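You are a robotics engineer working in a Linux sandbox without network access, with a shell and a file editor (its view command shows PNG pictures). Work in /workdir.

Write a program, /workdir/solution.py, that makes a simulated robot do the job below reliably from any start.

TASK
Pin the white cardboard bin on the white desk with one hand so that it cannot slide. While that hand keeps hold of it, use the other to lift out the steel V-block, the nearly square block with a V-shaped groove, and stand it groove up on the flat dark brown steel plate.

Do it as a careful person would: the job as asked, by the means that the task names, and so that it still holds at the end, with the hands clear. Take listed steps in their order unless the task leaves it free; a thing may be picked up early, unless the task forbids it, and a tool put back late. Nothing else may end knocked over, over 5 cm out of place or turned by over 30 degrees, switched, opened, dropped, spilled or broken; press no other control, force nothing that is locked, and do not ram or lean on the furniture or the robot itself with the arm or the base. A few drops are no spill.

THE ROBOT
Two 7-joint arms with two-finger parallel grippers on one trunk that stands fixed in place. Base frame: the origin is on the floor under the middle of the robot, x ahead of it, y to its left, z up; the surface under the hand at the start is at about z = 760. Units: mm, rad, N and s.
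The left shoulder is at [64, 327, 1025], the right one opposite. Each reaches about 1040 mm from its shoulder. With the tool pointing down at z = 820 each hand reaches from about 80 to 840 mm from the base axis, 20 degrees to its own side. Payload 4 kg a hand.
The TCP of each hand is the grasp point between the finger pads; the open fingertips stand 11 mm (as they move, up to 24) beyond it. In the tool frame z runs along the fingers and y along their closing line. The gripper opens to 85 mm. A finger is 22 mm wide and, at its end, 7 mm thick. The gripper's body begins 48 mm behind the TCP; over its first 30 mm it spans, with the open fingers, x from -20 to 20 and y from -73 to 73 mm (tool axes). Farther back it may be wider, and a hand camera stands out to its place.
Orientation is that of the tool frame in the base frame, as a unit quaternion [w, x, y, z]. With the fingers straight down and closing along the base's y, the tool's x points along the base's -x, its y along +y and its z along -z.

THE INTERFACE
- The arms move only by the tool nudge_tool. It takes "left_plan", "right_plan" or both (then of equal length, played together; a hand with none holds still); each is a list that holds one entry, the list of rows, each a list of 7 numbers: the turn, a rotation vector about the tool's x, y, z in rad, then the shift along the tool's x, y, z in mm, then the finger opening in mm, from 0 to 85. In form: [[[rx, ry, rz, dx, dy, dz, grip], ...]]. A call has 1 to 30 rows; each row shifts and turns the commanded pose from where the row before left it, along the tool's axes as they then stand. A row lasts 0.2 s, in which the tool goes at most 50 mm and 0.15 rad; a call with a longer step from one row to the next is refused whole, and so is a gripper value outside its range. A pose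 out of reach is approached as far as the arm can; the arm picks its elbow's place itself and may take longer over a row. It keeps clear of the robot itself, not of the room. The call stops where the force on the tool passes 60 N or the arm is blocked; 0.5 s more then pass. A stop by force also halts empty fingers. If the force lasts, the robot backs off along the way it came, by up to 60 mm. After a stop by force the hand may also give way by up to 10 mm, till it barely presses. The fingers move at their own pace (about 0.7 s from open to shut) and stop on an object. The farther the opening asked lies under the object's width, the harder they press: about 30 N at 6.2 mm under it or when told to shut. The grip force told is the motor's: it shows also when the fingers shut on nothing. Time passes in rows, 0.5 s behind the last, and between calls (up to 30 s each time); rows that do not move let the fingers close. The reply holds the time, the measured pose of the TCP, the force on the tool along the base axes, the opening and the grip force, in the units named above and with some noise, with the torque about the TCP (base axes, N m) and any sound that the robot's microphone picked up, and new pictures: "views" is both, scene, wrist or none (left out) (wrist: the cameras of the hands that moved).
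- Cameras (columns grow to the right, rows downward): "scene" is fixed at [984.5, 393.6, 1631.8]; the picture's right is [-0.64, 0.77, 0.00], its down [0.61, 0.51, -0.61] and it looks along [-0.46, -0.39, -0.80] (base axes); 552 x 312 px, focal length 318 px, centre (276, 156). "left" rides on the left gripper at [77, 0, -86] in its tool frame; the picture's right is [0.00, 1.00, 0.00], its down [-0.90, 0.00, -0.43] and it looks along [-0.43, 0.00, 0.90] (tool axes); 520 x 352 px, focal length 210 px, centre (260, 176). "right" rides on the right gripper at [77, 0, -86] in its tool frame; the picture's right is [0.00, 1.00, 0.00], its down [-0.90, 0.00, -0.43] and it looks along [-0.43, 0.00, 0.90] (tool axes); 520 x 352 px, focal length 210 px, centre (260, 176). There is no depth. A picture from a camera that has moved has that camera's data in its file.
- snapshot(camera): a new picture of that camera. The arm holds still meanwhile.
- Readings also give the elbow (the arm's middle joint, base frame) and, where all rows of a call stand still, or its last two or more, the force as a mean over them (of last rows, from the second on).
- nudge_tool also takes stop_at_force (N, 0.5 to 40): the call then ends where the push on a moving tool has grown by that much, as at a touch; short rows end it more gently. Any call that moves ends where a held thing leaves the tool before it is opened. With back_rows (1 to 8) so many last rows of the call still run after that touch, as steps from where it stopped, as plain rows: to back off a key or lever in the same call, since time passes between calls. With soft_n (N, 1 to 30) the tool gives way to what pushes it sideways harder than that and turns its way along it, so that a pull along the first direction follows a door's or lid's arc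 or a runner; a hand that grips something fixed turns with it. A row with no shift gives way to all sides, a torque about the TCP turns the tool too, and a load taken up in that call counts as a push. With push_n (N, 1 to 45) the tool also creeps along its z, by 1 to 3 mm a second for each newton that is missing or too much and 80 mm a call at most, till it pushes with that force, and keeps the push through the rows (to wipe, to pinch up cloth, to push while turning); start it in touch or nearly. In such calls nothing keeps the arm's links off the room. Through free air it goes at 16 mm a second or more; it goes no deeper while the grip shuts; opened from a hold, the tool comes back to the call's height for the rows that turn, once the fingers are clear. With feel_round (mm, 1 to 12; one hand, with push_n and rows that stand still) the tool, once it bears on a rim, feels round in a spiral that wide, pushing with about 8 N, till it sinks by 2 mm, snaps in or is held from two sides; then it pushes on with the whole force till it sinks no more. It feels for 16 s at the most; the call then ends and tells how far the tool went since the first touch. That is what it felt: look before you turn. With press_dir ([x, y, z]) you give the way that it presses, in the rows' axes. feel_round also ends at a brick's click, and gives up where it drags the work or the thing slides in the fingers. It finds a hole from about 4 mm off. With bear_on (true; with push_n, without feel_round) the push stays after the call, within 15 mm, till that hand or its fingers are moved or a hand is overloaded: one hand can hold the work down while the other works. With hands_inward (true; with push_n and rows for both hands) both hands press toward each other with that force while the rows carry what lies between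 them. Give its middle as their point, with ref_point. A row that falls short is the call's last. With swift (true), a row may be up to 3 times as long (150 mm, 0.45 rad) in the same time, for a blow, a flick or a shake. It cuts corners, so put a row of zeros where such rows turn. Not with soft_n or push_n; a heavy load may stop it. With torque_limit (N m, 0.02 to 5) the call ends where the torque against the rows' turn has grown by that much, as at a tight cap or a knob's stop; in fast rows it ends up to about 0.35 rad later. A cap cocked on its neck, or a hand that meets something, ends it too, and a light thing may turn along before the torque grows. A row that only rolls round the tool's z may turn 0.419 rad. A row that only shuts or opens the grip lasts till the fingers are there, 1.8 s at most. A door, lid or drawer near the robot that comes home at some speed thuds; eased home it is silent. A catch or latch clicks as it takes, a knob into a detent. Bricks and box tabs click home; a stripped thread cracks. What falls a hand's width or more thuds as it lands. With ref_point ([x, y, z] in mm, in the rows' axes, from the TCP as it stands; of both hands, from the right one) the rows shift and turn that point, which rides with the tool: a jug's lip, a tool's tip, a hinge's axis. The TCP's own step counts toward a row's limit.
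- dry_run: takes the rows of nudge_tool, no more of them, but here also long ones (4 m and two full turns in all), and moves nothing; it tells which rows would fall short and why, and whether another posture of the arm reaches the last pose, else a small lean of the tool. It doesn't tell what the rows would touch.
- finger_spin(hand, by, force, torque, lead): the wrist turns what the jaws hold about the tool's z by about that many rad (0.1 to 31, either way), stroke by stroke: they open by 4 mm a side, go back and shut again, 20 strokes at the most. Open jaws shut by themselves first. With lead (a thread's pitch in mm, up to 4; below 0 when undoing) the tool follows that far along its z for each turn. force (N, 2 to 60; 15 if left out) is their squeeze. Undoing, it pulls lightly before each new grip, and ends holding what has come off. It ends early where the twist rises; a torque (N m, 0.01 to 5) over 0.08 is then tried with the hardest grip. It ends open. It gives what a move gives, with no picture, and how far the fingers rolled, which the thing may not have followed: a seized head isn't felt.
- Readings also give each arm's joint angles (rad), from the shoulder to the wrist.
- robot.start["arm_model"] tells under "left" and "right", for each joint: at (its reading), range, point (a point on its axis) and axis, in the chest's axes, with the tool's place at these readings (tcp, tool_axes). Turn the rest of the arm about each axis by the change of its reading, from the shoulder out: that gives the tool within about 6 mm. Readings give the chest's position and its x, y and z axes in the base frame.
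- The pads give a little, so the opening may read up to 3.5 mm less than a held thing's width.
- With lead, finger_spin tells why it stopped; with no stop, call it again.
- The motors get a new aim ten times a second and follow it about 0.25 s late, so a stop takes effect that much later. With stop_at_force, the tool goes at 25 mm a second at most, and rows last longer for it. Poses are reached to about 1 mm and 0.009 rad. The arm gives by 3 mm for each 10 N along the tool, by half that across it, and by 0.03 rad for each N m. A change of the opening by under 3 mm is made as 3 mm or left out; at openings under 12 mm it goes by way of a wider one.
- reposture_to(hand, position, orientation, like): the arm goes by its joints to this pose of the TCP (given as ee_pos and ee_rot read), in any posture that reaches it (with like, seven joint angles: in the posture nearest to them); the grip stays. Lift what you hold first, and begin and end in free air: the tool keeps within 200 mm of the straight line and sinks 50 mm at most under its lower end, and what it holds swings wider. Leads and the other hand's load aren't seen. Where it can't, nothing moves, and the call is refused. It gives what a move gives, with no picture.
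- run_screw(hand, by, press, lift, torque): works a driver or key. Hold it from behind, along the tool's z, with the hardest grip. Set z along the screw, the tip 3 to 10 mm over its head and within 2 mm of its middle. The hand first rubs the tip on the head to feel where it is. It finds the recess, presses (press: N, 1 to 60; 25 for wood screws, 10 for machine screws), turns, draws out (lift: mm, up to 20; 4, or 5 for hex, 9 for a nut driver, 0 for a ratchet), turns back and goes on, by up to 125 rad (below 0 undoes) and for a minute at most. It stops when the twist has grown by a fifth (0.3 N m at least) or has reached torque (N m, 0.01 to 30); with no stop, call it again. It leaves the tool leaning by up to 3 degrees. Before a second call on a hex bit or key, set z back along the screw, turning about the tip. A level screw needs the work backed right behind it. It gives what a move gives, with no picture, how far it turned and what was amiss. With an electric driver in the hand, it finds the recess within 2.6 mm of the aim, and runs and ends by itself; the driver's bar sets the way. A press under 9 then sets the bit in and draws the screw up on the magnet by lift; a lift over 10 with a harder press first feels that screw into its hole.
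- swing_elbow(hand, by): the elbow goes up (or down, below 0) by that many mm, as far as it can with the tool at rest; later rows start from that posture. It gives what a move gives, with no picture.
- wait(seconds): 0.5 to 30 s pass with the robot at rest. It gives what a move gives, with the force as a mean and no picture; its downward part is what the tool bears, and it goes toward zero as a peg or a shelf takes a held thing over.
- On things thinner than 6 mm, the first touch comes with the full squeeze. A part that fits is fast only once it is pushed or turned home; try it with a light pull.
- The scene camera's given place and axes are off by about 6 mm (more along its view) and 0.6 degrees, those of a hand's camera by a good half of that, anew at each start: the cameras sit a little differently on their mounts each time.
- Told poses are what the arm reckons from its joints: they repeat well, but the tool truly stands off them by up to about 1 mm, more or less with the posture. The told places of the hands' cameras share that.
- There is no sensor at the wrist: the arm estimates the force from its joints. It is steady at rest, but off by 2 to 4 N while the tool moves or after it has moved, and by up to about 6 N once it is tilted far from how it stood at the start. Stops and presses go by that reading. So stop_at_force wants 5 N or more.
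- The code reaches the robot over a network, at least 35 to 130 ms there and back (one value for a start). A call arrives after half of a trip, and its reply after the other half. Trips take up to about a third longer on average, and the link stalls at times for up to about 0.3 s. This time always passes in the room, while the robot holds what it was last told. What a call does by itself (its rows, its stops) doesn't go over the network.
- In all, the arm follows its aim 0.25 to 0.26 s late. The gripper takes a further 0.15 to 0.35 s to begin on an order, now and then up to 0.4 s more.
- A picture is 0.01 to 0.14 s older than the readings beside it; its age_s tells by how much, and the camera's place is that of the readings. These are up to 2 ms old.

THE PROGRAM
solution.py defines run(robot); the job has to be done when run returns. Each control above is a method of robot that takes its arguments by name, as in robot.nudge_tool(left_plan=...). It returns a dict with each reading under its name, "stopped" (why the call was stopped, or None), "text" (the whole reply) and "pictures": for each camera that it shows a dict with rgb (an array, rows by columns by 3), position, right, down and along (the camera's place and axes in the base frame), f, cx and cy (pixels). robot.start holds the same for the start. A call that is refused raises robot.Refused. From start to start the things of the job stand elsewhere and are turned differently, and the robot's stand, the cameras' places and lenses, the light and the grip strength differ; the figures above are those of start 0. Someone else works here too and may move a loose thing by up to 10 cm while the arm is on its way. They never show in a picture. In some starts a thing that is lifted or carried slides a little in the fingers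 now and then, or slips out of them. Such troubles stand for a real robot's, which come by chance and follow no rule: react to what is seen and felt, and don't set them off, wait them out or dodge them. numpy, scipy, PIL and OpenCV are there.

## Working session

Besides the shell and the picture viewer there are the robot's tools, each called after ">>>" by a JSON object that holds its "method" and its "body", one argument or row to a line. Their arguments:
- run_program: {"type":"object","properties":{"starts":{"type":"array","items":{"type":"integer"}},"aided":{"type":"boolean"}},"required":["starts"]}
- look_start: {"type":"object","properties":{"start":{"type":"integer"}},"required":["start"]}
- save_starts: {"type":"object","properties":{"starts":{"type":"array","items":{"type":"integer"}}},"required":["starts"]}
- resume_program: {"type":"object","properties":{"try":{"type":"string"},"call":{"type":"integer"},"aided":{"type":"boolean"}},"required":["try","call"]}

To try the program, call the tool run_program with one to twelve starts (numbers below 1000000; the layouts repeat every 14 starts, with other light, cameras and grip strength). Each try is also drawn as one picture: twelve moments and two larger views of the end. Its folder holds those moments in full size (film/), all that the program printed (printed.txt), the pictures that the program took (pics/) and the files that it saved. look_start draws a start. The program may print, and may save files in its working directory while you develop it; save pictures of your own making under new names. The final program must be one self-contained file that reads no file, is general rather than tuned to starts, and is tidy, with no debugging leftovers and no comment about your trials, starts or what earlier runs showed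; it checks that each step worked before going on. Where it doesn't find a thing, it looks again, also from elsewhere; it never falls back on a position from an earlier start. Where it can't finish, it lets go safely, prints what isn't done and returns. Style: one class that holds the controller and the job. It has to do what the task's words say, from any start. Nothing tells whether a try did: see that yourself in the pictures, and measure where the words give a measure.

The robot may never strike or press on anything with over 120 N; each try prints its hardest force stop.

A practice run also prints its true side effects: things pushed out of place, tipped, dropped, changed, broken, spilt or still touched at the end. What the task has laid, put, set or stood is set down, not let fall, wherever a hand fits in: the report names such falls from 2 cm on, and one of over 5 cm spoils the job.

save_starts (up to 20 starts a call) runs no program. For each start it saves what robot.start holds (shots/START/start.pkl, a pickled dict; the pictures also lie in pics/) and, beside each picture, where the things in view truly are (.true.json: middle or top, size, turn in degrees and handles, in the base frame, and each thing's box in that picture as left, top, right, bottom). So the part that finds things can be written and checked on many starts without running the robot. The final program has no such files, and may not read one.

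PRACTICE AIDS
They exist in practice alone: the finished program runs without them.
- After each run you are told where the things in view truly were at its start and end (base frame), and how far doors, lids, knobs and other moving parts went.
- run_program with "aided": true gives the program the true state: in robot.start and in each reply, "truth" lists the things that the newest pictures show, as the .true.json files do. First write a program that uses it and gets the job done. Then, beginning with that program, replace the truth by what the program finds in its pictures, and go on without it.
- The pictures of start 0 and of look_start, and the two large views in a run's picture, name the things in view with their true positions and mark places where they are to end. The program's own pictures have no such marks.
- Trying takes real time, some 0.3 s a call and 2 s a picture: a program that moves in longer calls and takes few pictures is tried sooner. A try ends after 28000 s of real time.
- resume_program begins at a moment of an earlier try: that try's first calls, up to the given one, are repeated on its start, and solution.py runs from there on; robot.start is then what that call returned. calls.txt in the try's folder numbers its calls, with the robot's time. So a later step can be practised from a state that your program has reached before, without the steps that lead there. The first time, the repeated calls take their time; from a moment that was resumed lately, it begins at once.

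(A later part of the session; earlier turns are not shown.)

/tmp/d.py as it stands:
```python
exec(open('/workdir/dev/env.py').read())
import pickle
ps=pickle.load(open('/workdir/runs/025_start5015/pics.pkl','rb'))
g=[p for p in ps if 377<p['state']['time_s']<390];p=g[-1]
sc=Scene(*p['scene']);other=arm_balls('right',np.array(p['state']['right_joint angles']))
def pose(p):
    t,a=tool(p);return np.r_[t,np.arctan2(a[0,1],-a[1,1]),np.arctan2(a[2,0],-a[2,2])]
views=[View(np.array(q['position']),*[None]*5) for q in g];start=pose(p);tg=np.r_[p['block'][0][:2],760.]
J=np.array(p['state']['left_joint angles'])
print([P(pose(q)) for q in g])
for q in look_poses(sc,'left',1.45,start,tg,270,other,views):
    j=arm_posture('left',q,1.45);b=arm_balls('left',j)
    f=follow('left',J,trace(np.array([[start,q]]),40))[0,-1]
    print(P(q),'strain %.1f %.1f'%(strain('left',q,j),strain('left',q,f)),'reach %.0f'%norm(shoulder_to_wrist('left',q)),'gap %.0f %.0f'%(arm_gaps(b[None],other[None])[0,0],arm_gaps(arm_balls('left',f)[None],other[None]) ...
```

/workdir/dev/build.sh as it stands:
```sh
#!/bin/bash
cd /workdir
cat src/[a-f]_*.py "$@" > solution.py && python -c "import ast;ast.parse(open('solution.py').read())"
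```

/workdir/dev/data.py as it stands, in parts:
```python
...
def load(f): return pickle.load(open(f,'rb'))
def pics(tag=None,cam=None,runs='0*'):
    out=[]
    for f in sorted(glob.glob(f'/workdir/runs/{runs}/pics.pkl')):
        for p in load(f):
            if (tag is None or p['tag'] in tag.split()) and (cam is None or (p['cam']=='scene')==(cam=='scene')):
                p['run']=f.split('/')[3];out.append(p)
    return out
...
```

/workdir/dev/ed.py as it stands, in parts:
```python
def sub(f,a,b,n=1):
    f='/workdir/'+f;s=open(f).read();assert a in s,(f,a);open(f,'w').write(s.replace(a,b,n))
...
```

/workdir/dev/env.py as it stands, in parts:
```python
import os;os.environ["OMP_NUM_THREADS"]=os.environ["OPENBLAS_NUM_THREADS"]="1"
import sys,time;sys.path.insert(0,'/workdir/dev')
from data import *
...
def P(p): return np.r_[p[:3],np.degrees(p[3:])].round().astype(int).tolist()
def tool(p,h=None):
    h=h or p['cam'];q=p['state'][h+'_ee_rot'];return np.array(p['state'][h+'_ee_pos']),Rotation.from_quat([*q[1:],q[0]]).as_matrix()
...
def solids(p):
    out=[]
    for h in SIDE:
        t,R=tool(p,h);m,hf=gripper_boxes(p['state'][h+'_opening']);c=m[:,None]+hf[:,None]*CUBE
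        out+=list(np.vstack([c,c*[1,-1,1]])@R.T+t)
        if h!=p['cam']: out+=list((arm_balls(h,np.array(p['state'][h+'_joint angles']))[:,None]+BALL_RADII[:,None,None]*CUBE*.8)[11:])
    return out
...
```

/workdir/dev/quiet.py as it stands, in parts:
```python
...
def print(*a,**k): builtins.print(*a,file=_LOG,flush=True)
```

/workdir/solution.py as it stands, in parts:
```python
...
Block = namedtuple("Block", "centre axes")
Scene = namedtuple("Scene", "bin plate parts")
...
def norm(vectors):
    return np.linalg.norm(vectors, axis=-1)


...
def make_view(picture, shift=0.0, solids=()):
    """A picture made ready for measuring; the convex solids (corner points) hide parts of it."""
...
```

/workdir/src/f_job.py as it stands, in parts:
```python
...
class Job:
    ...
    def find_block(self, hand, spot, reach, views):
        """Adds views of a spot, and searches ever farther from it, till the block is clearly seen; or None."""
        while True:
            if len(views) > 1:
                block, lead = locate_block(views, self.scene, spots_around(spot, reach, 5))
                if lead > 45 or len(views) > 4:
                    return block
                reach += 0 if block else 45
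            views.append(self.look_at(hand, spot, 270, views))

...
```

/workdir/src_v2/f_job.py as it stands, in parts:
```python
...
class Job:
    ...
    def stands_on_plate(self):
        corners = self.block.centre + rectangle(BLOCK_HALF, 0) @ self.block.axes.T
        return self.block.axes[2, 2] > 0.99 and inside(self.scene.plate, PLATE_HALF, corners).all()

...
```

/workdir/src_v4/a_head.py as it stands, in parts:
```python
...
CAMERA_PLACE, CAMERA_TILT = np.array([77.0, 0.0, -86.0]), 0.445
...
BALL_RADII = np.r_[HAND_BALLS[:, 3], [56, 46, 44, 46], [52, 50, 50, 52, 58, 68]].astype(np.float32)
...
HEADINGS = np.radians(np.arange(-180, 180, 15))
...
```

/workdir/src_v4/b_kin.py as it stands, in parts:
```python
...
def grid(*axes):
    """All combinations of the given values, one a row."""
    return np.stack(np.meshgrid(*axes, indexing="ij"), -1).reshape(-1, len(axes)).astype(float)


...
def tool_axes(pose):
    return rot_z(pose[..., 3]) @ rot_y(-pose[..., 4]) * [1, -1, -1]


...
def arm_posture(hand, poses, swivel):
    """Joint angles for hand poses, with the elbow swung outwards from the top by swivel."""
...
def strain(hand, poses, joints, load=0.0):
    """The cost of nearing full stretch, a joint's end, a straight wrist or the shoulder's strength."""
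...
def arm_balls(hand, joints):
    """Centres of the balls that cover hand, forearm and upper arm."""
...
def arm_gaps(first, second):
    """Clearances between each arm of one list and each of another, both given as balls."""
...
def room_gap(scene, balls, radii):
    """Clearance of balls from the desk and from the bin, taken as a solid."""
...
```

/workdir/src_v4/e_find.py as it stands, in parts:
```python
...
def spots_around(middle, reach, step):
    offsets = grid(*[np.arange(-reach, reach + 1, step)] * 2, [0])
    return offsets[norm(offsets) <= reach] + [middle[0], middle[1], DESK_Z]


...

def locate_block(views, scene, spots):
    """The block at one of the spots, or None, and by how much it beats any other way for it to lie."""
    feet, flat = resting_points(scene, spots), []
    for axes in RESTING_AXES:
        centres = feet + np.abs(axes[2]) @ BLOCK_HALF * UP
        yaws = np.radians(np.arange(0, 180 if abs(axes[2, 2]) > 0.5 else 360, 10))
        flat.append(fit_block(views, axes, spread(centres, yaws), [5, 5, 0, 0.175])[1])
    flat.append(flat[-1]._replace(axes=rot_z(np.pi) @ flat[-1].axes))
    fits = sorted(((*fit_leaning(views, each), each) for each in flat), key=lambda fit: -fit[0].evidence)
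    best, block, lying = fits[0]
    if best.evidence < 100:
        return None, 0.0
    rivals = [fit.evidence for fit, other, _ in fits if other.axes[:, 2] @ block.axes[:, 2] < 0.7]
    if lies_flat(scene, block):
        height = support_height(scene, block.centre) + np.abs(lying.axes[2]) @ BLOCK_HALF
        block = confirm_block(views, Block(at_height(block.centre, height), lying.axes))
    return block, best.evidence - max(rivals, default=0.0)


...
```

```bash
cd /workdir && cat >> /tmp/d.py <<'E'
print(tg)
for low in (0,1):
    options = grid(np.linspace(-0.75, 0.75, 11), np.linspace(-0.75, 0.75, 11), HEADINGS[::2])
    slants, headings = options[:, :2], options[:, 2]
    ahead = -(slants * np.c_[np.cos(headings), np.sin(headings)]).sum(1)
    rays = 270*(1-.2*low) * np.c_[slants, np.ones(len(slants))]
    poses = np.c_[tg + rays, headings, CAMERA_TILT + np.arctan(ahead) -.22*(1-low)]
    poses[:, :3] -= tool_axes(poses) @ CAMERA_PLACE
    j=arm_posture('left',poses,1.45);b=arm_balls('left',j);s=strain('left',poses,j)
    for i in np.flatnonzero(s<100): print(low,slants[i].round(2).tolist(),P(poses[i]),'%.1f'%s[i],'gap %.0f'%arm_gaps(b[i][None],other[None])[0,0],'room %.0f'%room_gap(sc,b[i],BALL_RADII))
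E
python /tmp/d.py
```

```text
[[714, -301, 833, -45, 65], [537, -137, 919, -60, 58]]
[ 723.  -309.5  760. ]
0 [-0.75, -0.3] [516, -388, 915, -30, 39] 0.0 gap -77 room 141
0 [-0.75, -0.15] [505, -324, 919, -60, 27] 0.0 gap -71 room 145
0 [-0.75, -0.15] [522, -351, 915, -30, 43] 0.0 gap -85 room 141
0 [-0.75, -0.15] [536, -350, 916, 0, 50] 0.8 gap -64 room 142
0 [-0.75, 0.0] [520, -254, 929, -90, 13] 0.4 gap -60 room 155
0 [-0.75, 0.0] [512, -295, 916, -60, 33] 0.0 gap -78 room 142
0 [-0.75, 0.0] [528, -314, 915, -30, 46] 0.0 gap -83 room 141
0 [-0.75, 0.0] [536, -310, 916, 0, 50] 0.0 gap -80 room 142
0 [-0.75, 0.15] [520, -229, 922, -90, 21] 0.0 gap -50 room 148
0 [-0.75, 0.15] [518, -265, 915, -60, 40] 0.0 gap -52 room 141
0 [-0.75, 0.15] [533, -276, 915, -30, 49] 0.0 gap -52 room 142
0 [-0.75, 0.15] [536, -269, 916, 0, 50] 0.0 gap -82 room 142
0 [-0.75, 0.3] [554, -170, 936, -120, 6] 0.9 gap -47 room 162
0 [-0.75, 0.3] [520, -204, 917, -90, 30] 0.0 gap -43 room 144
0 [-0.75, 0.3] [524, -235, 915, -60, 45] 0.0 gap -40 room 141
0 [-0.75, 0.3] [537, -238, 916, -30, 52] 0.0 gap -41 room 142
0 [-0.75, 0.3] [536, -229, 916, 0, 50] 0.1 gap -49 room 142
0 [-0.75, 0.3] [516, -231, 915, 30, 39] 1.1 gap -85 room 141
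0 [-0.75, 0.45] [626, -188, 983, -180, -24] 0.5 gap -56 room 209
0 [-0.75, 0.45] [548, -141, 928, -120, 14] 0.0 gap -33 room 154
0 [-0.75, 0.45] [520, -179, 915, -90, 37] 0.0 gap -17 room 141
0 [-0.75, 0.45] [529, -203, 916, -60, 50] 0.0 gap -14 room 142
0 [-0.75, 0.45] [542, -200, 917, -30, 54] 0.0 gap -14 room 143
0 [-0.75, 0.45] [536, -188, 916, 0, 50] 0.2 gap -19 room 142
0 [-0.75, 0.45] [510, -194, 915, 30, 36] 0.7 gap -56 room 141
0 [-0.75, 0.45] [614, -242, 991, 150, -28] 0.0 gap -67 room 217
0 [-0.75, 0.6] [626, -148, 983, -180, -24] 0.0 gap -60 room 208
0 [-0.75, 0.6] [595, -104, 953, -150, -6] 0.5 gap -41 room 179
0 [-0.75, 0.6] [541, -112, 922, -120, 21] 0.0 gap -14 room 148
0 [-0.75, 0.6] [520, -152, 915, -90, 44] 0.0 gap 11 room 141
0 [-0.75, 0.6] [533, -170, 917, -60, 55] 0.0 gap 14 room 144
0 [-0.75, 0.6] [546, -162, 918, -30, 56] 0.0 gap 13 room 145
0 [-0.75, 0.6] [536, -148, 916, 0, 50] 0.3 gap 7 room 142
0 [-0.75, 0.6] [504, -157, 916, 30, 32] 0.9 gap -21 room 142
0 [-0.75, 0.6] [486, -208, 938, 60, 5] 1.3 gap -48 room 164
0 [-0.75, 0.6] [520, -247, 972, 90, -18] 0.1 gap -71 room 198
0 [-0.75, 0.6] [575, -242, 992, 120, -29] 0.3 gap -65 room 218
0 [-0.75, 0.6] [616, -203, 995, 150, -31] 0.0 gap -59 room 221
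0 [-0.75, 0.75] [626, -107, 983, -180, -24] 0.0 gap -51 room 208
0 [-0.75, 0.75] [590, -67, 947, -150, -2] 0.2 gap -19 room 173
0 [-0.75, 0.75] [534, -84, 918, -120, 28] 0.0 gap 17 room 144
0 [-0.75, 0.75] [520, -123, 916, -90, 50] 0.0 gap 39 room 142
0 [-0.75, 0.75] [537, -136, 919, -60, 59] 0.0 gap 43 room 146
0 [-0.75, 0.75] [549, -124, 919, -30, 59] 0.0 gap 41 room 146
0 [-0.75, 0.75] [536, -107, 916, 0, 50] 0.5 gap 36 room 142
0 [-0.75, 0.75] [497, -121, 918, 30, 28] 0.9 gap 11 room 144
0 [-0.75, 0.75] [480, -177, 947, 60, -2] 0.1 gap -12 room 173
0 [-0.75, 0.75] [520, -212, 983, 90, -24] 0.1 gap -43 room 209
0 [-0.75, 0.75] [576, -203, 999, 120, -33] 0.0 gap -55 room 225
0 [-0.75, 0.75] [617, -163, 999, 150, -33] 0.0 gap -45 room 225
0 [-0.6, -0.3] [546, -382, 916, -30, 33] 0.9 gap -71 room 142
0 [-0.6, -0.15] [542, -317, 921, -60, 23] 0.2 gap -87 room 147
0 [-0.6, -0.15] [552, -345, 915, -30, 37] 0.0 gap -79 room 141
0 [-0.6, 0.0] [549, -288, 917, -60, 30] 0.0 gap -60 room 143
0 [-0.6, 0.0] [558, -308, 915, -30, 40] 0.0 gap -73 room 141
0 [-0.6, 0.0] [565, -310, 915, 0, 44] 0.1 gap -88 room 141
0 [-0.6, 0.15] [561, -229, 922, -90, 21] 0.0 gap -51 room 148
0 [-0.6, 0.15] [555, -259, 915, -60, 36] 0.0 gap -66 room 141
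0 [-0.6, 0.15] [564, -271, 915, -30, 44] 0.0 gap -69 room 141
0 [-0.6, 0.15] [565, -269, 915, 0, 44] 0.0 gap -75 room 141
0 [-0.6, 0.3] [561, -204, 917, -90, 30] 0.0 gap -42 room 144
0 [-0.6, 0.3] [561, -229, 915, -60, 42] 0.0 gap -41 room 141
0 [-0.6, 0.3] [569, -233, 915, -30, 47] 0.0 gap -46 room 141
0 [-0.6, 0.3] [565, -229, 915, 0, 44] 0.0 gap -76 room 141
0 [-0.6, 0.45] [584, -148, 924, -120, 18] 0.5 gap -50 room 151
0 [-0.6, 0.45] [561, -179, 915, -90, 37] 0.0 gap -39 room 141
0 [-0.6, 0.45] [567, -198, 915, -60, 47] 0.0 gap -36 room 141
0 [-0.6, 0.45] [574, -196, 916, -30, 50] 0.0 gap -37 room 142
0 [-0.6, 0.45] [565, -188, 915, 0, 44] 0.0 gap -43 room 141
0 [-0.6, 0.45] [539, -201, 917, 30, 29] 0.6 gap -55 room 143
0 [-0.6, 0.6] [577, -119, 919, -120, 25] 0.0 gap -30 room 146
0 [-0.6, 0.6] [561, -152, 915, -90, 44] 0.0 gap -16 room 141
0 [-0.6, 0.6] [571, -166, 916, -60, 52] 0.0 gap -12 room 143
0 [-0.6, 0.6] [579, -158, 916, -30, 52] 0.0 gap -13 room 143
0 [-0.6, 0.6] [565, -148, 915, 0, 44] 0.0 gap -18 room 141
0 [-0.6, 0.6] [532, -164, 919, 30, 25] 0.4 gap -45 room 145
0 [-0.6, 0.6] [654, -201, 987, 150, -26] 0.0 gap -62 room 213
0 [-0.6, 0.75] [661, -107, 972, -180, -18] 0.1 gap -69 room 198
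0 [-0.6, 0.75] [571, -90, 916, -120, 32] 0.0 gap -18 room 143
0 [-0.6, 0.75] [561, -123, 916, -90, 50] 0.0 gap 10 room 142
0 [-0.6, 0.75] [576, -132, 918, -60, 56] 0.0 gap 13 room 145
0 [-0.6, 0.75] [583, -120, 917, -30, 55] 0.0 gap 11 room 144
0 [-0.6, 0.75] [565, -107, 915, 0, 44] 0.1 gap 6 room 141
0 [-0.6, 0.75] [526, -127, 922, 30, 21] 0.4 gap -10 room 148
0 [-0.6, 0.75] [518, -182, 953, 60, -6] 0.3 gap -42 room 179
0 [-0.6, 0.75] [561, -212, 983, 90, -24] 0.0 gap -49 room 209
0 [-0.6, 0.75] [616, -202, 995, 120, -31] 0.7 gap -60 room 221
0 [-0.6, 0.75] [655, -162, 992, 150, -29] 0.0 gap -64 room 218
0 [-0.45, -0.15] [582, -339, 917, -30, 30] 0.6 gap -76 room 143
0 [-0.45, 0.0] [585, -282, 919, -60, 26] 0.0 gap -72 room 145
0 [-0.45, 0.0] [588, -302, 916, -30, 34] 0.0 gap -75 room 142
0 [-0.45, 0.15] [601, -229, 922, -90, 21] 0.7 gap -74 room 148
0 [-0.45, 0.15] [592, -253, 916, -60, 32] 0.0 gap -53 room 142
0 [-0.45, 0.15] [594, -265, 915, -30, 38] 0.0 gap -58 room 141
0 [-0.45, 0.15] [592, -269, 915, 0, 37] 0.0 gap -79 room 141
0 [-0.45, 0.3] [601, -204, 917, -90, 30] 0.0 gap -49 room 144
0 [-0.45, 0.3] [598, -223, 915, -60, 39] 0.0 gap -60 room 141
0 [-0.45, 0.3] [600, -228, 915, -30, 41] 0.0 gap -54 room 141
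0 [-0.45, 0.3] [592, -229, 915, 0, 37] 0.0 gap -65 room 141
0 [-0.45, 0.45] [601, -179, 915, -90, 37] 0.0 gap -44 room 141
0 [-0.45, 0.45] [604, -193, 915, -60, 44] 0.0 gap -37 room 141
0 [-0.45, 0.45] [606, -191, 915, -30, 44] 0.0 gap -40 room 141
0 [-0.45, 0.45] [592, -188, 915, 0, 37] 0.0 gap -64 room 141
0 [-0.45, 0.6] [614, -126, 917, -120, 29] 0.8 gap -64 room 144
0 [-0.45, 0.6] [601, -152, 915, -90, 44] 0.0 gap -42 room 141
0 [-0.45, 0.6] [609, -161, 916, -60, 50] 0.0 gap -39 room 142
0 [-0.45, 0.6] [611, -153, 915, -30, 47] 0.0 gap -40 room 141
0 [-0.45, 0.6] [592, -148, 915, 0, 37] 0.0 gap -43 room 141
0 [-0.45, 0.6] [561, -171, 924, 30, 18] 0.4 gap -49 room 151
0 [-0.45, 0.75] [607, -97, 915, -120, 36] 0.1 gap -43 room 142
0 [-0.45, 0.75] [601, -123, 916, -90, 50] 0.0 gap -18 room 142
0 [-0.45, 0.75] [614, -128, 917, -60, 54] 0.0 gap -14 room 144
0 [-0.45, 0.75] [616, -116, 916, -30, 50] 0.0 gap -15 room 142
0 [-0.45, 0.75] [592, -107, 915, 0, 37] 0.0 gap -21 room 141
0 [-0.45, 0.75] [554, -134, 928, 30, 14] 0.2 gap -39 room 154
0 [-0.45, 0.75] [601, -212, 983, 90, -24] 0.6 gap -70 room 209
0 [-0.45, 0.75] [693, -160, 984, 150, -25] 0.2 gap -59 room 210
0 [-0.3, 0.0] [617, -295, 918, -30, 27] 0.6 gap -58 room 144
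0 [-0.3, 0.15] [629, -246, 918, -60, 29] 0.0 gap -64 room 144
0 [-0.3, 0.15] [624, -259, 916, -30, 31] 0.0 gap -69 room 143
0 [-0.3, 0.3] [642, -204, 917, -90, 30] 0.2 gap -75 room 144
0 [-0.3, 0.3] [635, -217, 915, -60, 35] 0.0 gap -52 room 142
0 [-0.3, 0.3] [630, -222, 915, -30, 35] 0.0 gap -49 room 142
0 [-0.3, 0.3] [617, -229, 917, 0, 30] 0.1 gap -60 room 143
0 [-0.3, 0.45] [642, -179, 915, -90, 37] 0.0 gap -50 room 142
0 [-0.3, 0.45] [641, -187, 915, -60, 41] 0.0 gap -57 room 141
0 [-0.3, 0.45] [637, -185, 915, -30, 39] 0.0 gap -50 room 141
0 [-0.3, 0.45] [617, -188, 917, 0, 30] 0.0 gap -59 room 143
0 [-0.3, 0.6] [642, -152, 915, -90, 44] 0.0 gap -53 room 141
0 [-0.3, 0.6] [647, -156, 915, -60, 47] 0.0 gap -41 room 141
0 [-0.3, 0.6] [642, -148, 915, -30, 42] 0.0 gap -42 room 141
0 [-0.3, 0.6] [617, -148, 917, 0, 30] 0.0 gap -54 room 143
0 [-0.3, 0.75] [642, -123, 916, -90, 50] 0.0 gap -53 room 142
0 [-0.3, 0.75] [652, -124, 916, -60, 52] 0.0 gap -45 room 143
0 [-0.3, 0.75] [648, -110, 915, -30, 45] 0.0 gap -47 room 141
0 [-0.3, 0.75] [617, -107, 917, 0, 30] 0.0 gap -50 room 143
0 [-0.3, 0.75] [584, -141, 936, 30, 6] 1.0 gap -54 room 162
0 [-0.15, 0.15] [665, -239, 920, -60, 24] 1.0 gap -46 room 146
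0 [-0.15, 0.15] [653, -252, 920, -30, 24] 0.9 gap -46 room 146
0 [-0.15, 0.3] [672, -210, 916, -60, 31] 0.0 gap -59 room 143
0 [-0.15, 0.3] [659, -215, 918, -30, 29] 0.0 gap -67 room 144
0 [-0.15, 0.45] [682, -179, 915, -90, 37] 0.2 gap -75 room 142
0 [-0.15, 0.45] [678, -181, 915, -60, 38] 0.0 gap -55 room 141
0 [-0.15, 0.45] [666, -179, 916, -30, 32] 0.0 gap -55 room 142
0 [-0.15, 0.45] [642, -188, 922, 0, 21] 0.6 gap -54 room 148
0 [-0.15, 0.6] [682, -152, 915, -90, 44] 0.0 gap -58 room 141
0 [-0.15, 0.6] [684, -151, 915, -60, 44] 0.0 gap -61 room 141
0 [-0.15, 0.6] [673, -142, 915, -30, 36] 0.0 gap -55 room 141
0 [-0.15, 0.6] [642, -148, 922, 0, 21] 0.0 gap -65 room 148
0 [-0.15, 0.75] [682, -123, 916, -90, 50] 0.0 gap -57 room 142
0 [-0.15, 0.75] [689, -119, 915, -60, 49] 0.0 gap -54 room 142
0 [-0.15, 0.75] [679, -105, 915, -30, 40] 0.0 gap -46 room 141
0 [-0.15, 0.75] [642, -107, 922, 0, 21] 0.0 gap -46 room 148
0 [0.0, 0.3] [709, -204, 918, -60, 27] 0.8 gap -48 room 145
0 [0.0, 0.45] [715, -175, 916, -60, 34] 0.0 gap -63 room 142
0 [0.0, 0.45] [695, -172, 919, -30, 26] 0.0 gap -64 room 145
0 [0.0, 0.6] [723, -152, 915, -90, 44] 0.6 gap -73 room 141
0 [0.0, 0.6] [721, -145, 915, -60, 40] 0.0 gap -65 room 141
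0 [0.0, 0.6] [702, -135, 917, -30, 30] 0.0 gap -65 room 143
0 [0.0, 0.75] [723, -123, 916, -90, 50] 0.0 gap -67 room 123
0 [0.0, 0.75] [727, -114, 915, -60, 46] 0.0 gap -67 room 132
0 [0.0, 0.75] [708, -99, 916, -30, 33] 0.0 gap -65 room 141
0 [0.0, 0.75] [667, -107, 929, 0, 13] 0.6 gap -63 room 155
0 [0.15, 0.45] [752, -168, 917, -60, 30] 1.0 gap -56 room 143
0 [0.15, 0.6] [758, -139, 915, -60, 37] 0.0 gap -67 room 142
0 [0.15, 0.6] [730, -128, 921, -30, 23] 0.3 gap -66 room 147
0 [0.15, 0.75] [764, -109, 915, -60, 43] 0.0 gap -63 room 117
0 [0.15, 0.75] [737, -92, 919, -30, 27] 0.0 gap -81 room 124
0 [0.3, 0.75] [802, -103, 915, -60, 39] 0.0 gap -52 room 112
1 [-0.75, -0.45] [573, -413, 861, -30, 48] 0.0 gap -83 room 88
1 [-0.75, -0.3] [551, -357, 862, -60, 32] 0.0 gap -66 room 89
1 [-0.75, -0.3] [579, -385, 862, -30, 52] 0.0 gap -58 room 89
1 [-0.75, -0.15] [558, -337, 861, -60, 39] 0.0 gap -37 room 87
1 [-0.75, -0.15] [584, -355, 864, -30, 55] 0.0 gap -26 room 90
1 [-0.75, -0.15] [601, -342, 868, 0, 62] 0.6 gap -48 room 94
1 [-0.75, 0.0] [561, -277, 865, -90, 25] 0.0 gap -64 room 92
1 [-0.75, 0.0] [565, -317, 861, -60, 46] 0.0 gap -26 room 87
1 [-0.75, 0.0] [590, -326, 865, -30, 59] 0.0 gap -21 room 92
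1 [-0.75, 0.0] [601, -310, 868, 0, 62] 0.0 gap -57 room 94
1 [-0.75, 0.15] [561, -261, 862, -90, 34] 0.0 gap -34 room 88
1 [-0.75, 0.15] [571, -295, 862, -60, 52] 0.0 gap -18 room 89
1 [-0.75, 0.15] [594, -296, 867, -30, 61] 0.0 gap -11 room 94
1 [-0.75, 0.15] [601, -277, 868, 0, 62] 0.0 gap -47 room 94
1 [-0.75, 0.3] [561, -245, 861, -90, 42] 0.0 gap -17 room 87
1 [-0.75, 0.3] [577, -272, 865, -60, 58] 0.0 gap -0 room 91
1 [-0.75, 0.3] [599, -267, 869, -30, 64] 0.0 gap -2 room 96
1 [-0.75, 0.3] [601, -245, 868, 0, 62] 0.0 gap -25 room 94
1 [-0.75, 0.45] [576, -186, 865, -120, 26] 0.3 gap -65 room 91
1 [-0.75, 0.45] [561, -228, 862, -90, 50] 0.0 gap -14 room 88
1 [-0.75, 0.45] [582, -248, 868, -60, 63] 0.0 gap 10 room 95
1 [-0.75, 0.45] [603, -237, 871, -30, 67] 0.0 gap 10 room 98
1 [-0.75, 0.45] [601, -212, 868, 0, 62] 0.0 gap -6 room 94
1 [-0.75, 0.45] [573, -206, 861, 30, 48] 0.6 gap -81 room 88
1 [-0.75, 0.6] [569, -166, 862, -120, 34] 0.0 gap -47 room 89
1 [-0.75, 0.6] [561, -209, 864, -90, 56] 0.0 gap 6 room 91
1 [-0.75, 0.6] [586, -223, 872, -60, 67] 0.0 gap 18 room 97
1 [-0.75, 0.6] [607, -206, 873, -30, 69] 0.0 gap 17 room 95
1 [-0.75, 0.6] [601, -180, 868, 0, 62] 0.0 gap 6 room 94
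1 [-0.75, 0.6] [566, -177, 861, 30, 45] 0.3 gap -74 room 87
1 [-0.75, 0.75] [562, -146, 861, -120, 41] 0.0 gap -23 room 87
1 [-0.75, 0.75] [561, -188, 868, -90, 62] 0.0 gap 21 room 95
1 [-0.75, 0.75] [589, -197, 875, -60, 71] 0.1 gap 26 room 93
1 [-0.75, 0.75] [610, -176, 875, -30, 71] 0.2 gap 26 room 93
1 [-0.75, 0.75] [601, -148, 868, 0, 62] 0.1 gap 22 room 94
1 [-0.75, 0.75] [559, -149, 861, 30, 41] 0.5 gap -46 room 87
1 [-0.75, 0.75] [649, -198, 922, 150, -20] 0.2 gap -74 room 148
1 [-0.6, -0.45] [594, -407, 861, -30, 42] 0.9 gap -87 room 87
1 [-0.6, -0.3] [579, -350, 864, -60, 28] 0.5 gap -77 room 91
1 [-0.6, -0.3] [600, -378, 861, -30, 46] 0.0 gap -76 room 87
1 [-0.6, -0.15] [587, -330, 861, -60, 35] 0.0 gap -50 room 88
1 [-0.6, -0.15] [607, -350, 862, -30, 49] 0.0 gap -42 room 88
1 [-0.6, 0.0] [593, -277, 865, -90, 25] 0.6 gap -56 room 92
1 [-0.6, 0.0] [594, -310, 861, -60, 42] 0.0 gap -23 room 87
1 [-0.6, 0.0] [613, -321, 863, -30, 53] 0.0 gap -11 room 89
1 [-0.6, 0.0] [623, -310, 864, 0, 56] 0.1 gap -83 room 91
1 [-0.6, 0.15] [593, -261, 862, -90, 34] 0.0 gap -52 room 88
1 [-0.6, 0.15] [600, -289, 861, -60, 49] 0.0 gap -18 room 88
1 [-0.6, 0.15] [618, -291, 864, -30, 56] 0.0 gap -15 room 91
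1 [-0.6, 0.15] [623, -277, 864, 0, 56] 0.0 gap -67 room 91
1 [-0.6, 0.3] [593, -245, 861, -90, 42] 0.0 gap -25 room 87
1 [-0.6, 0.3] [606, -267, 863, -60, 55] 0.0 gap -9 room 90
1 [-0.6, 0.3] [623, -262, 866, -30, 59] 0.0 gap -10 room 92
1 [-0.6, 0.3] [623, -245, 864, 0, 56] 0.0 gap -38 room 91
1 [-0.6, 0.45] [593, -228, 862, -90, 50] 0.0 gap -15 room 89
1 [-0.6, 0.45] [611, -244, 866, -60, 60] 0.0 gap -1 room 93
1 [-0.6, 0.45] [628, -232, 868, -30, 62] 0.0 gap 5 room 94
1 [-0.6, 0.45] [623, -212, 864, 0, 56] 0.0 gap -13 room 91
1 [-0.6, 0.6] [597, -173, 861, -120, 38] 0.5 gap -69 room 88
1 [-0.6, 0.6] [593, -209, 864, -90, 56] 0.0 gap -9 room 91
1 [-0.6, 0.6] [616, -219, 870, -60, 65] 0.0 gap 11 room 96
1 [-0.6, 0.6] [632, -202, 870, -30, 65] 0.0 gap 12 room 96
1 [-0.6, 0.6] [623, -180, 864, 0, 56] 0.0 gap -4 room 91
1 [-0.6, 0.6] [586, -184, 861, 30, 38] 0.2 gap -74 room 87
1 [-0.6, 0.75] [590, -153, 861, -120, 45] 0.0 gap -35 room 88
1 [-0.6, 0.75] [593, -188, 868, -90, 62] 0.0 gap 5 room 95
1 [-0.6, 0.75] [620, -193, 873, -60, 69] 0.0 gap 14 room 95
1 [-0.6, 0.75] [636, -172, 872, -30, 67] 0.0 gap 13 room 97
1 [-0.6, 0.75] [623, -148, 864, 0, 56] 0.0 gap 4 room 91
1 [-0.6, 0.75] [579, -156, 862, 30, 34] 0.1 gap -42 room 88
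1 [-0.45, -0.3] [621, -371, 861, -30, 39] 0.6 gap -97 room 87
1 [-0.45, -0.15] [615, -323, 863, -60, 31] 0.1 gap -73 room 89
1 [-0.45, -0.15] [628, -343, 861, -30, 43] 0.0 gap -65 room 87
1 [-0.45, 0.0] [622, -303, 861, -60, 38] 0.0 gap -47 room 87
1 [-0.45, 0.0] [634, -314, 861, -30, 47] 0.0 gap -40 room 87
1 [-0.45, 0.0] [642, -310, 862, 0, 50] 0.8 gap -105 room 88
1 [-0.45, 0.15] [626, -261, 862, -90, 34] 0.1 gap -70 room 88
1 [-0.45, 0.15] [629, -283, 861, -60, 45] 0.0 gap -14 room 87
1 [-0.45, 0.15] [641, -286, 862, -30, 50] 0.0 gap -10 room 88
1 [-0.45, 0.15] [642, -277, 862, 0, 50] 0.0 gap -87 room 88
1 [-0.45, 0.3] [626, -245, 861, -90, 42] 0.0 gap -45 room 87
1 [-0.45, 0.3] [635, -261, 862, -60, 51] 0.0 gap -14 room 89
1 [-0.45, 0.3] [647, -257, 863, -30, 54] 0.0 gap -7 room 89
1 [-0.45, 0.3] [642, -245, 862, 0, 50] 0.0 gap -54 room 88
1 [-0.45, 0.45] [626, -228, 862, -90, 50] 0.0 gap -25 room 89
1 [-0.45, 0.45] [641, -239, 865, -60, 57] 0.0 gap -6 room 91
1 [-0.45, 0.45] [652, -227, 865, -30, 57] 0.0 gap -8 room 91
1 [-0.45, 0.45] [642, -212, 862, 0, 50] 0.0 gap -21 room 88
1 [-0.45, 0.6] [626, -209, 864, -90, 56] 0.0 gap -15 room 91
1 [-0.45, 0.6] [646, -215, 868, -60, 62] 0.0 gap -1 room 94
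1 [-0.45, 0.6] [657, -198, 866, -30, 60] 0.0 gap 5 room 93
1 [-0.45, 0.6] [642, -180, 862, 0, 50] 0.0 gap -16 room 88
1 [-0.45, 0.75] [626, -188, 868, -90, 62] 0.0 gap -10 room 95
1 [-0.45, 0.75] [650, -189, 871, -60, 67] 0.0 gap 13 room 98
1 [-0.45, 0.75] [662, -168, 868, -30, 63] 0.0 gap 12 room 95
1 [-0.45, 0.75] [642, -148, 862, 0, 50] 0.0 gap -7 room 88
1 [-0.45, 0.75] [599, -163, 865, 30, 26] 0.1 gap -59 room 91
1 [-0.3, -0.15] [648, -336, 861, -30, 36] 0.6 gap -92 room 88
1 [-0.3, 0.0] [650, -296, 862, -60, 34] 0.0 gap -64 room 88
1 [-0.3, 0.0] [655, -308, 861, -30, 40] 0.0 gap -72 room 87
1 [-0.3, 0.15] [657, -276, 861, -60, 41] 0.0 gap -46 room 87
1 [-0.3, 0.15] [662, -279, 861, -30, 44] 0.0 gap -35 room 87
1 [-0.3, 0.15] [659, -277, 861, 0, 42] 0.7 gap -94 room 87
1 [-0.3, 0.3] [658, -245, 861, -90, 42] 0.0 gap -75 room 87
1 [-0.3, 0.3] [664, -255, 861, -60, 48] 0.0 gap -10 room 88
1 [-0.3, 0.3] [669, -251, 861, -30, 48] 0.0 gap -11 room 88
1 [-0.3, 0.3] [659, -245, 861, 0, 42] 0.0 gap -69 room 87
1 [-0.3, 0.45] [658, -228, 862, -90, 50] 0.0 gap -47 room 89
1 [-0.3, 0.45] [670, -233, 863, -60, 54] 0.0 gap -13 room 90
1 [-0.3, 0.45] [675, -222, 862, -30, 51] 0.0 gap -14 room 89
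1 [-0.3, 0.45] [659, -212, 861, 0, 42] 0.0 gap -50 room 87
1 [-0.3, 0.6] [658, -209, 864, -90, 56] 0.0 gap -19 room 91
1 [-0.3, 0.6] [676, -210, 866, -60, 59] 0.0 gap -12 room 92
1 [-0.3, 0.6] [681, -193, 863, -30, 55] 0.0 gap -11 room 90
1 [-0.3, 0.6] [659, -180, 861, 0, 42] 0.0 gap -25 room 87
1 [-0.3, 0.75] [658, -188, 868, -90, 62] 0.0 gap -24 room 95
1 [-0.3, 0.75] [680, -185, 869, -60, 64] 0.0 gap -6 room 96
1 [-0.3, 0.75] [686, -163, 865, -30, 58] 0.0 gap -3 room 91
1 [-0.3, 0.75] [659, -148, 861, 0, 42] 0.0 gap -24 room 87
1 [-0.15, 0.0] [675, -301, 862, -30, 33] 0.8 gap -64 room 88
1 [-0.15, 0.15] [686, -269, 861, -60, 37] 0.0 gap -62 room 88
1 [-0.15, 0.15] [682, -272, 861, -30, 37] 0.0 gap -77 room 87
1 [-0.15, 0.3] [693, -248, 861, -60, 44] 0.0 gap -44 room 87
1 [-0.15, 0.3] [689, -244, 861, -30, 41] 0.0 gap -40 room 87
1 [-0.15, 0.3] [675, -245, 862, 0, 34] 1.0 gap -81 room 88
1 [-0.15, 0.45] [691, -228, 862, -90, 50] 0.1 gap -65 room 89
1 [-0.15, 0.45] [699, -227, 862, -60, 50] 0.0 gap -12 room 88
1 [-0.15, 0.45] [696, -216, 861, -30, 45] 0.0 gap -18 room 87
1 [-0.15, 0.45] [675, -212, 862, 0, 34] 0.0 gap -64 room 88
1 [-0.15, 0.6] [691, -209, 864, -90, 56] 0.0 gap -40 room 91
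1 [-0.15, 0.6] [705, -205, 864, -60, 56] 0.0 gap -13 room 91
1 [-0.15, 0.6] [703, -187, 861, -30, 49] 0.0 gap -21 room 88
1 [-0.15, 0.6] [675, -180, 862, 0, 34] 0.0 gap -54 room 88
1 [-0.15, 0.75] [691, -188, 868, -90, 62] 0.0 gap -33 room 95
1 [-0.15, 0.75] [710, -181, 867, -60, 61] 0.0 gap -22 room 94
1 [-0.15, 0.75] [709, -158, 862, -30, 52] 0.0 gap -16 room 89
1 [-0.15, 0.75] [675, -148, 862, 0, 34] 0.0 gap -37 room 88
1 [0.0, 0.15] [714, -262, 862, -60, 33] 0.9 gap -60 room 89
1 [0.0, 0.3] [721, -242, 861, -60, 40] 0.0 gap -74 room 87
1 [0.0, 0.3] [709, -237, 862, -30, 34] 0.0 gap -70 room 88
1 [0.0, 0.45] [728, -221, 861, -60, 47] 0.0 gap -45 room 88
1 [0.0, 0.45] [717, -209, 861, -30, 38] 0.0 gap -51 room 87
1 [0.0, 0.6] [723, -209, 864, -90, 56] 0.4 gap -69 room 91
1 [0.0, 0.6] [734, -199, 863, -60, 53] 0.0 gap -18 room 89
1 [0.0, 0.6] [724, -180, 861, -30, 42] 0.0 gap -25 room 87
1 [0.0, 0.6] [691, -180, 865, 0, 25] 0.5 gap -62 room 92
1 [0.0, 0.75] [723, -188, 868, -90, 62] 0.0 gap -51 room 95
1 [0.0, 0.75] [740, -176, 865, -60, 59] 0.0 gap -37 room 92
1 [0.0, 0.75] [730, -152, 861, -30, 46] 0.0 gap -31 room 87
1 [0.0, 0.75] [691, -148, 865, 0, 25] 0.0 gap -69 room 92
1 [0.15, 0.3] [749, -234, 861, -60, 36] 0.9 gap -63 room 88
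1 [0.15, 0.45] [757, -214, 861, -60, 43] 0.0 gap -82 room 87
1 [0.15, 0.45] [736, -201, 863, -30, 31] 0.1 gap -55 room 89
1 [0.15, 0.6] [763, -193, 862, -60, 49] 0.0 gap -50 room 88
1 [0.15, 0.6] [744, -173, 861, -30, 35] 0.0 gap -58 room 88
1 [0.15, 0.75] [769, -171, 864, -60, 55] 0.0 gap -32 room 90
1 [0.15, 0.75] [751, -145, 861, -30, 39] 0.0 gap -35 room 87
1 [0.3, 0.6] [792, -187, 861, -60, 46] 0.0 gap -69 room 88
1 [0.3, 0.6] [764, -166, 864, -30, 28] 0.7 gap -55 room 91
1 [0.3, 0.75] [798, -165, 862, -60, 52] 0.0 gap -60 room 89
1 [0.3, 0.75] [771, -138, 862, -30, 32] 0.0 gap -71 room 89
1 [0.45, 0.75] [827, -159, 861, -60, 48] 0.2 gap -64 room 88
```

```bash
cd /workdir && cat > /tmp/c.py <<'E'
import sys;sys.path.insert(0,'/workdir/dev')
from ed import *
sub('src/e_find.py','''def locate_block(views, scene, spots):
    """The block at one of the spots, or None, and by how much it beats any other way for it to lie."""
''','''def locate_block(views, scene, spots, expected):
    """The block at one of the spots, or None, and by how much it beats any other way for it to lie.

    Less evidence will do for a block that is where it is expected.
    """
''')
sub('src/e_find.py','    if best.evidence < 100:\n','    if best.evidence < (50 if expected and norm(block.centre - expected.centre) < 15 else 100):\n')
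sub('src/f_job.py','locate_block(views, self.scene, spots_around(spot, reach, 5))','locate_block(views, self.scene, spots_around(spot, reach, 5), self.block)')
E
python /tmp/c.py
cat > /tmp/e.py <<'E'
exec(open('/workdir/dev/env.py').read())
import pickle
def W(p): return make_view(p,-tool(p)[1]@p['err'],solids(p))
for run,a,b in (('025_start5015',377,390),('024_start5015',179,184)):
    ps=pickle.load(open(f'/workdir/runs/{run}/pics.pkl','rb'))
    g=[p for p in ps if a<p['state']['time_s']<b][:2];p=g[-1];e=Block(*p['block'])
    blk,lead=locate_block([W(q) for q in g],Scene(*p['scene']),spots_around(e.centre,130,5),e)
    print(run,e.centre,blk and (blk.centre,blk.axes[2],stands_on_plate(Scene(*p['scene']),blk)),lead,p['T']['vee block']['centre'])
E
python /tmp/e.py; dev/build.sh; awk 'length>116' solution.py; grep -c "truth\|pickle" solution.py; wc -l solution.py
```

```text
025_start5015 [ 723.  -309.5  783.8] (array([ 723.7, -308.1,  784. ]), array([0., 0., 1.]), np.True_) 57.365852355957045 [723.0, -308.0, 784.0]
024_start5015 [ 719.  -308.   786.5] (array([ 719.5, -307.5,  784. ]), array([0., 0., 1.]), np.True_) 45.46316086205188 [719.0, -307.0, 784.0]
0
1395 solution.py
```

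```bash
cd /workdir && cat src/[a-f]_*.py | cmp - solution.py && echo "clean build in place" && cp solution.py dev/solution_final_v2.py
```

```text
clean build in place
```

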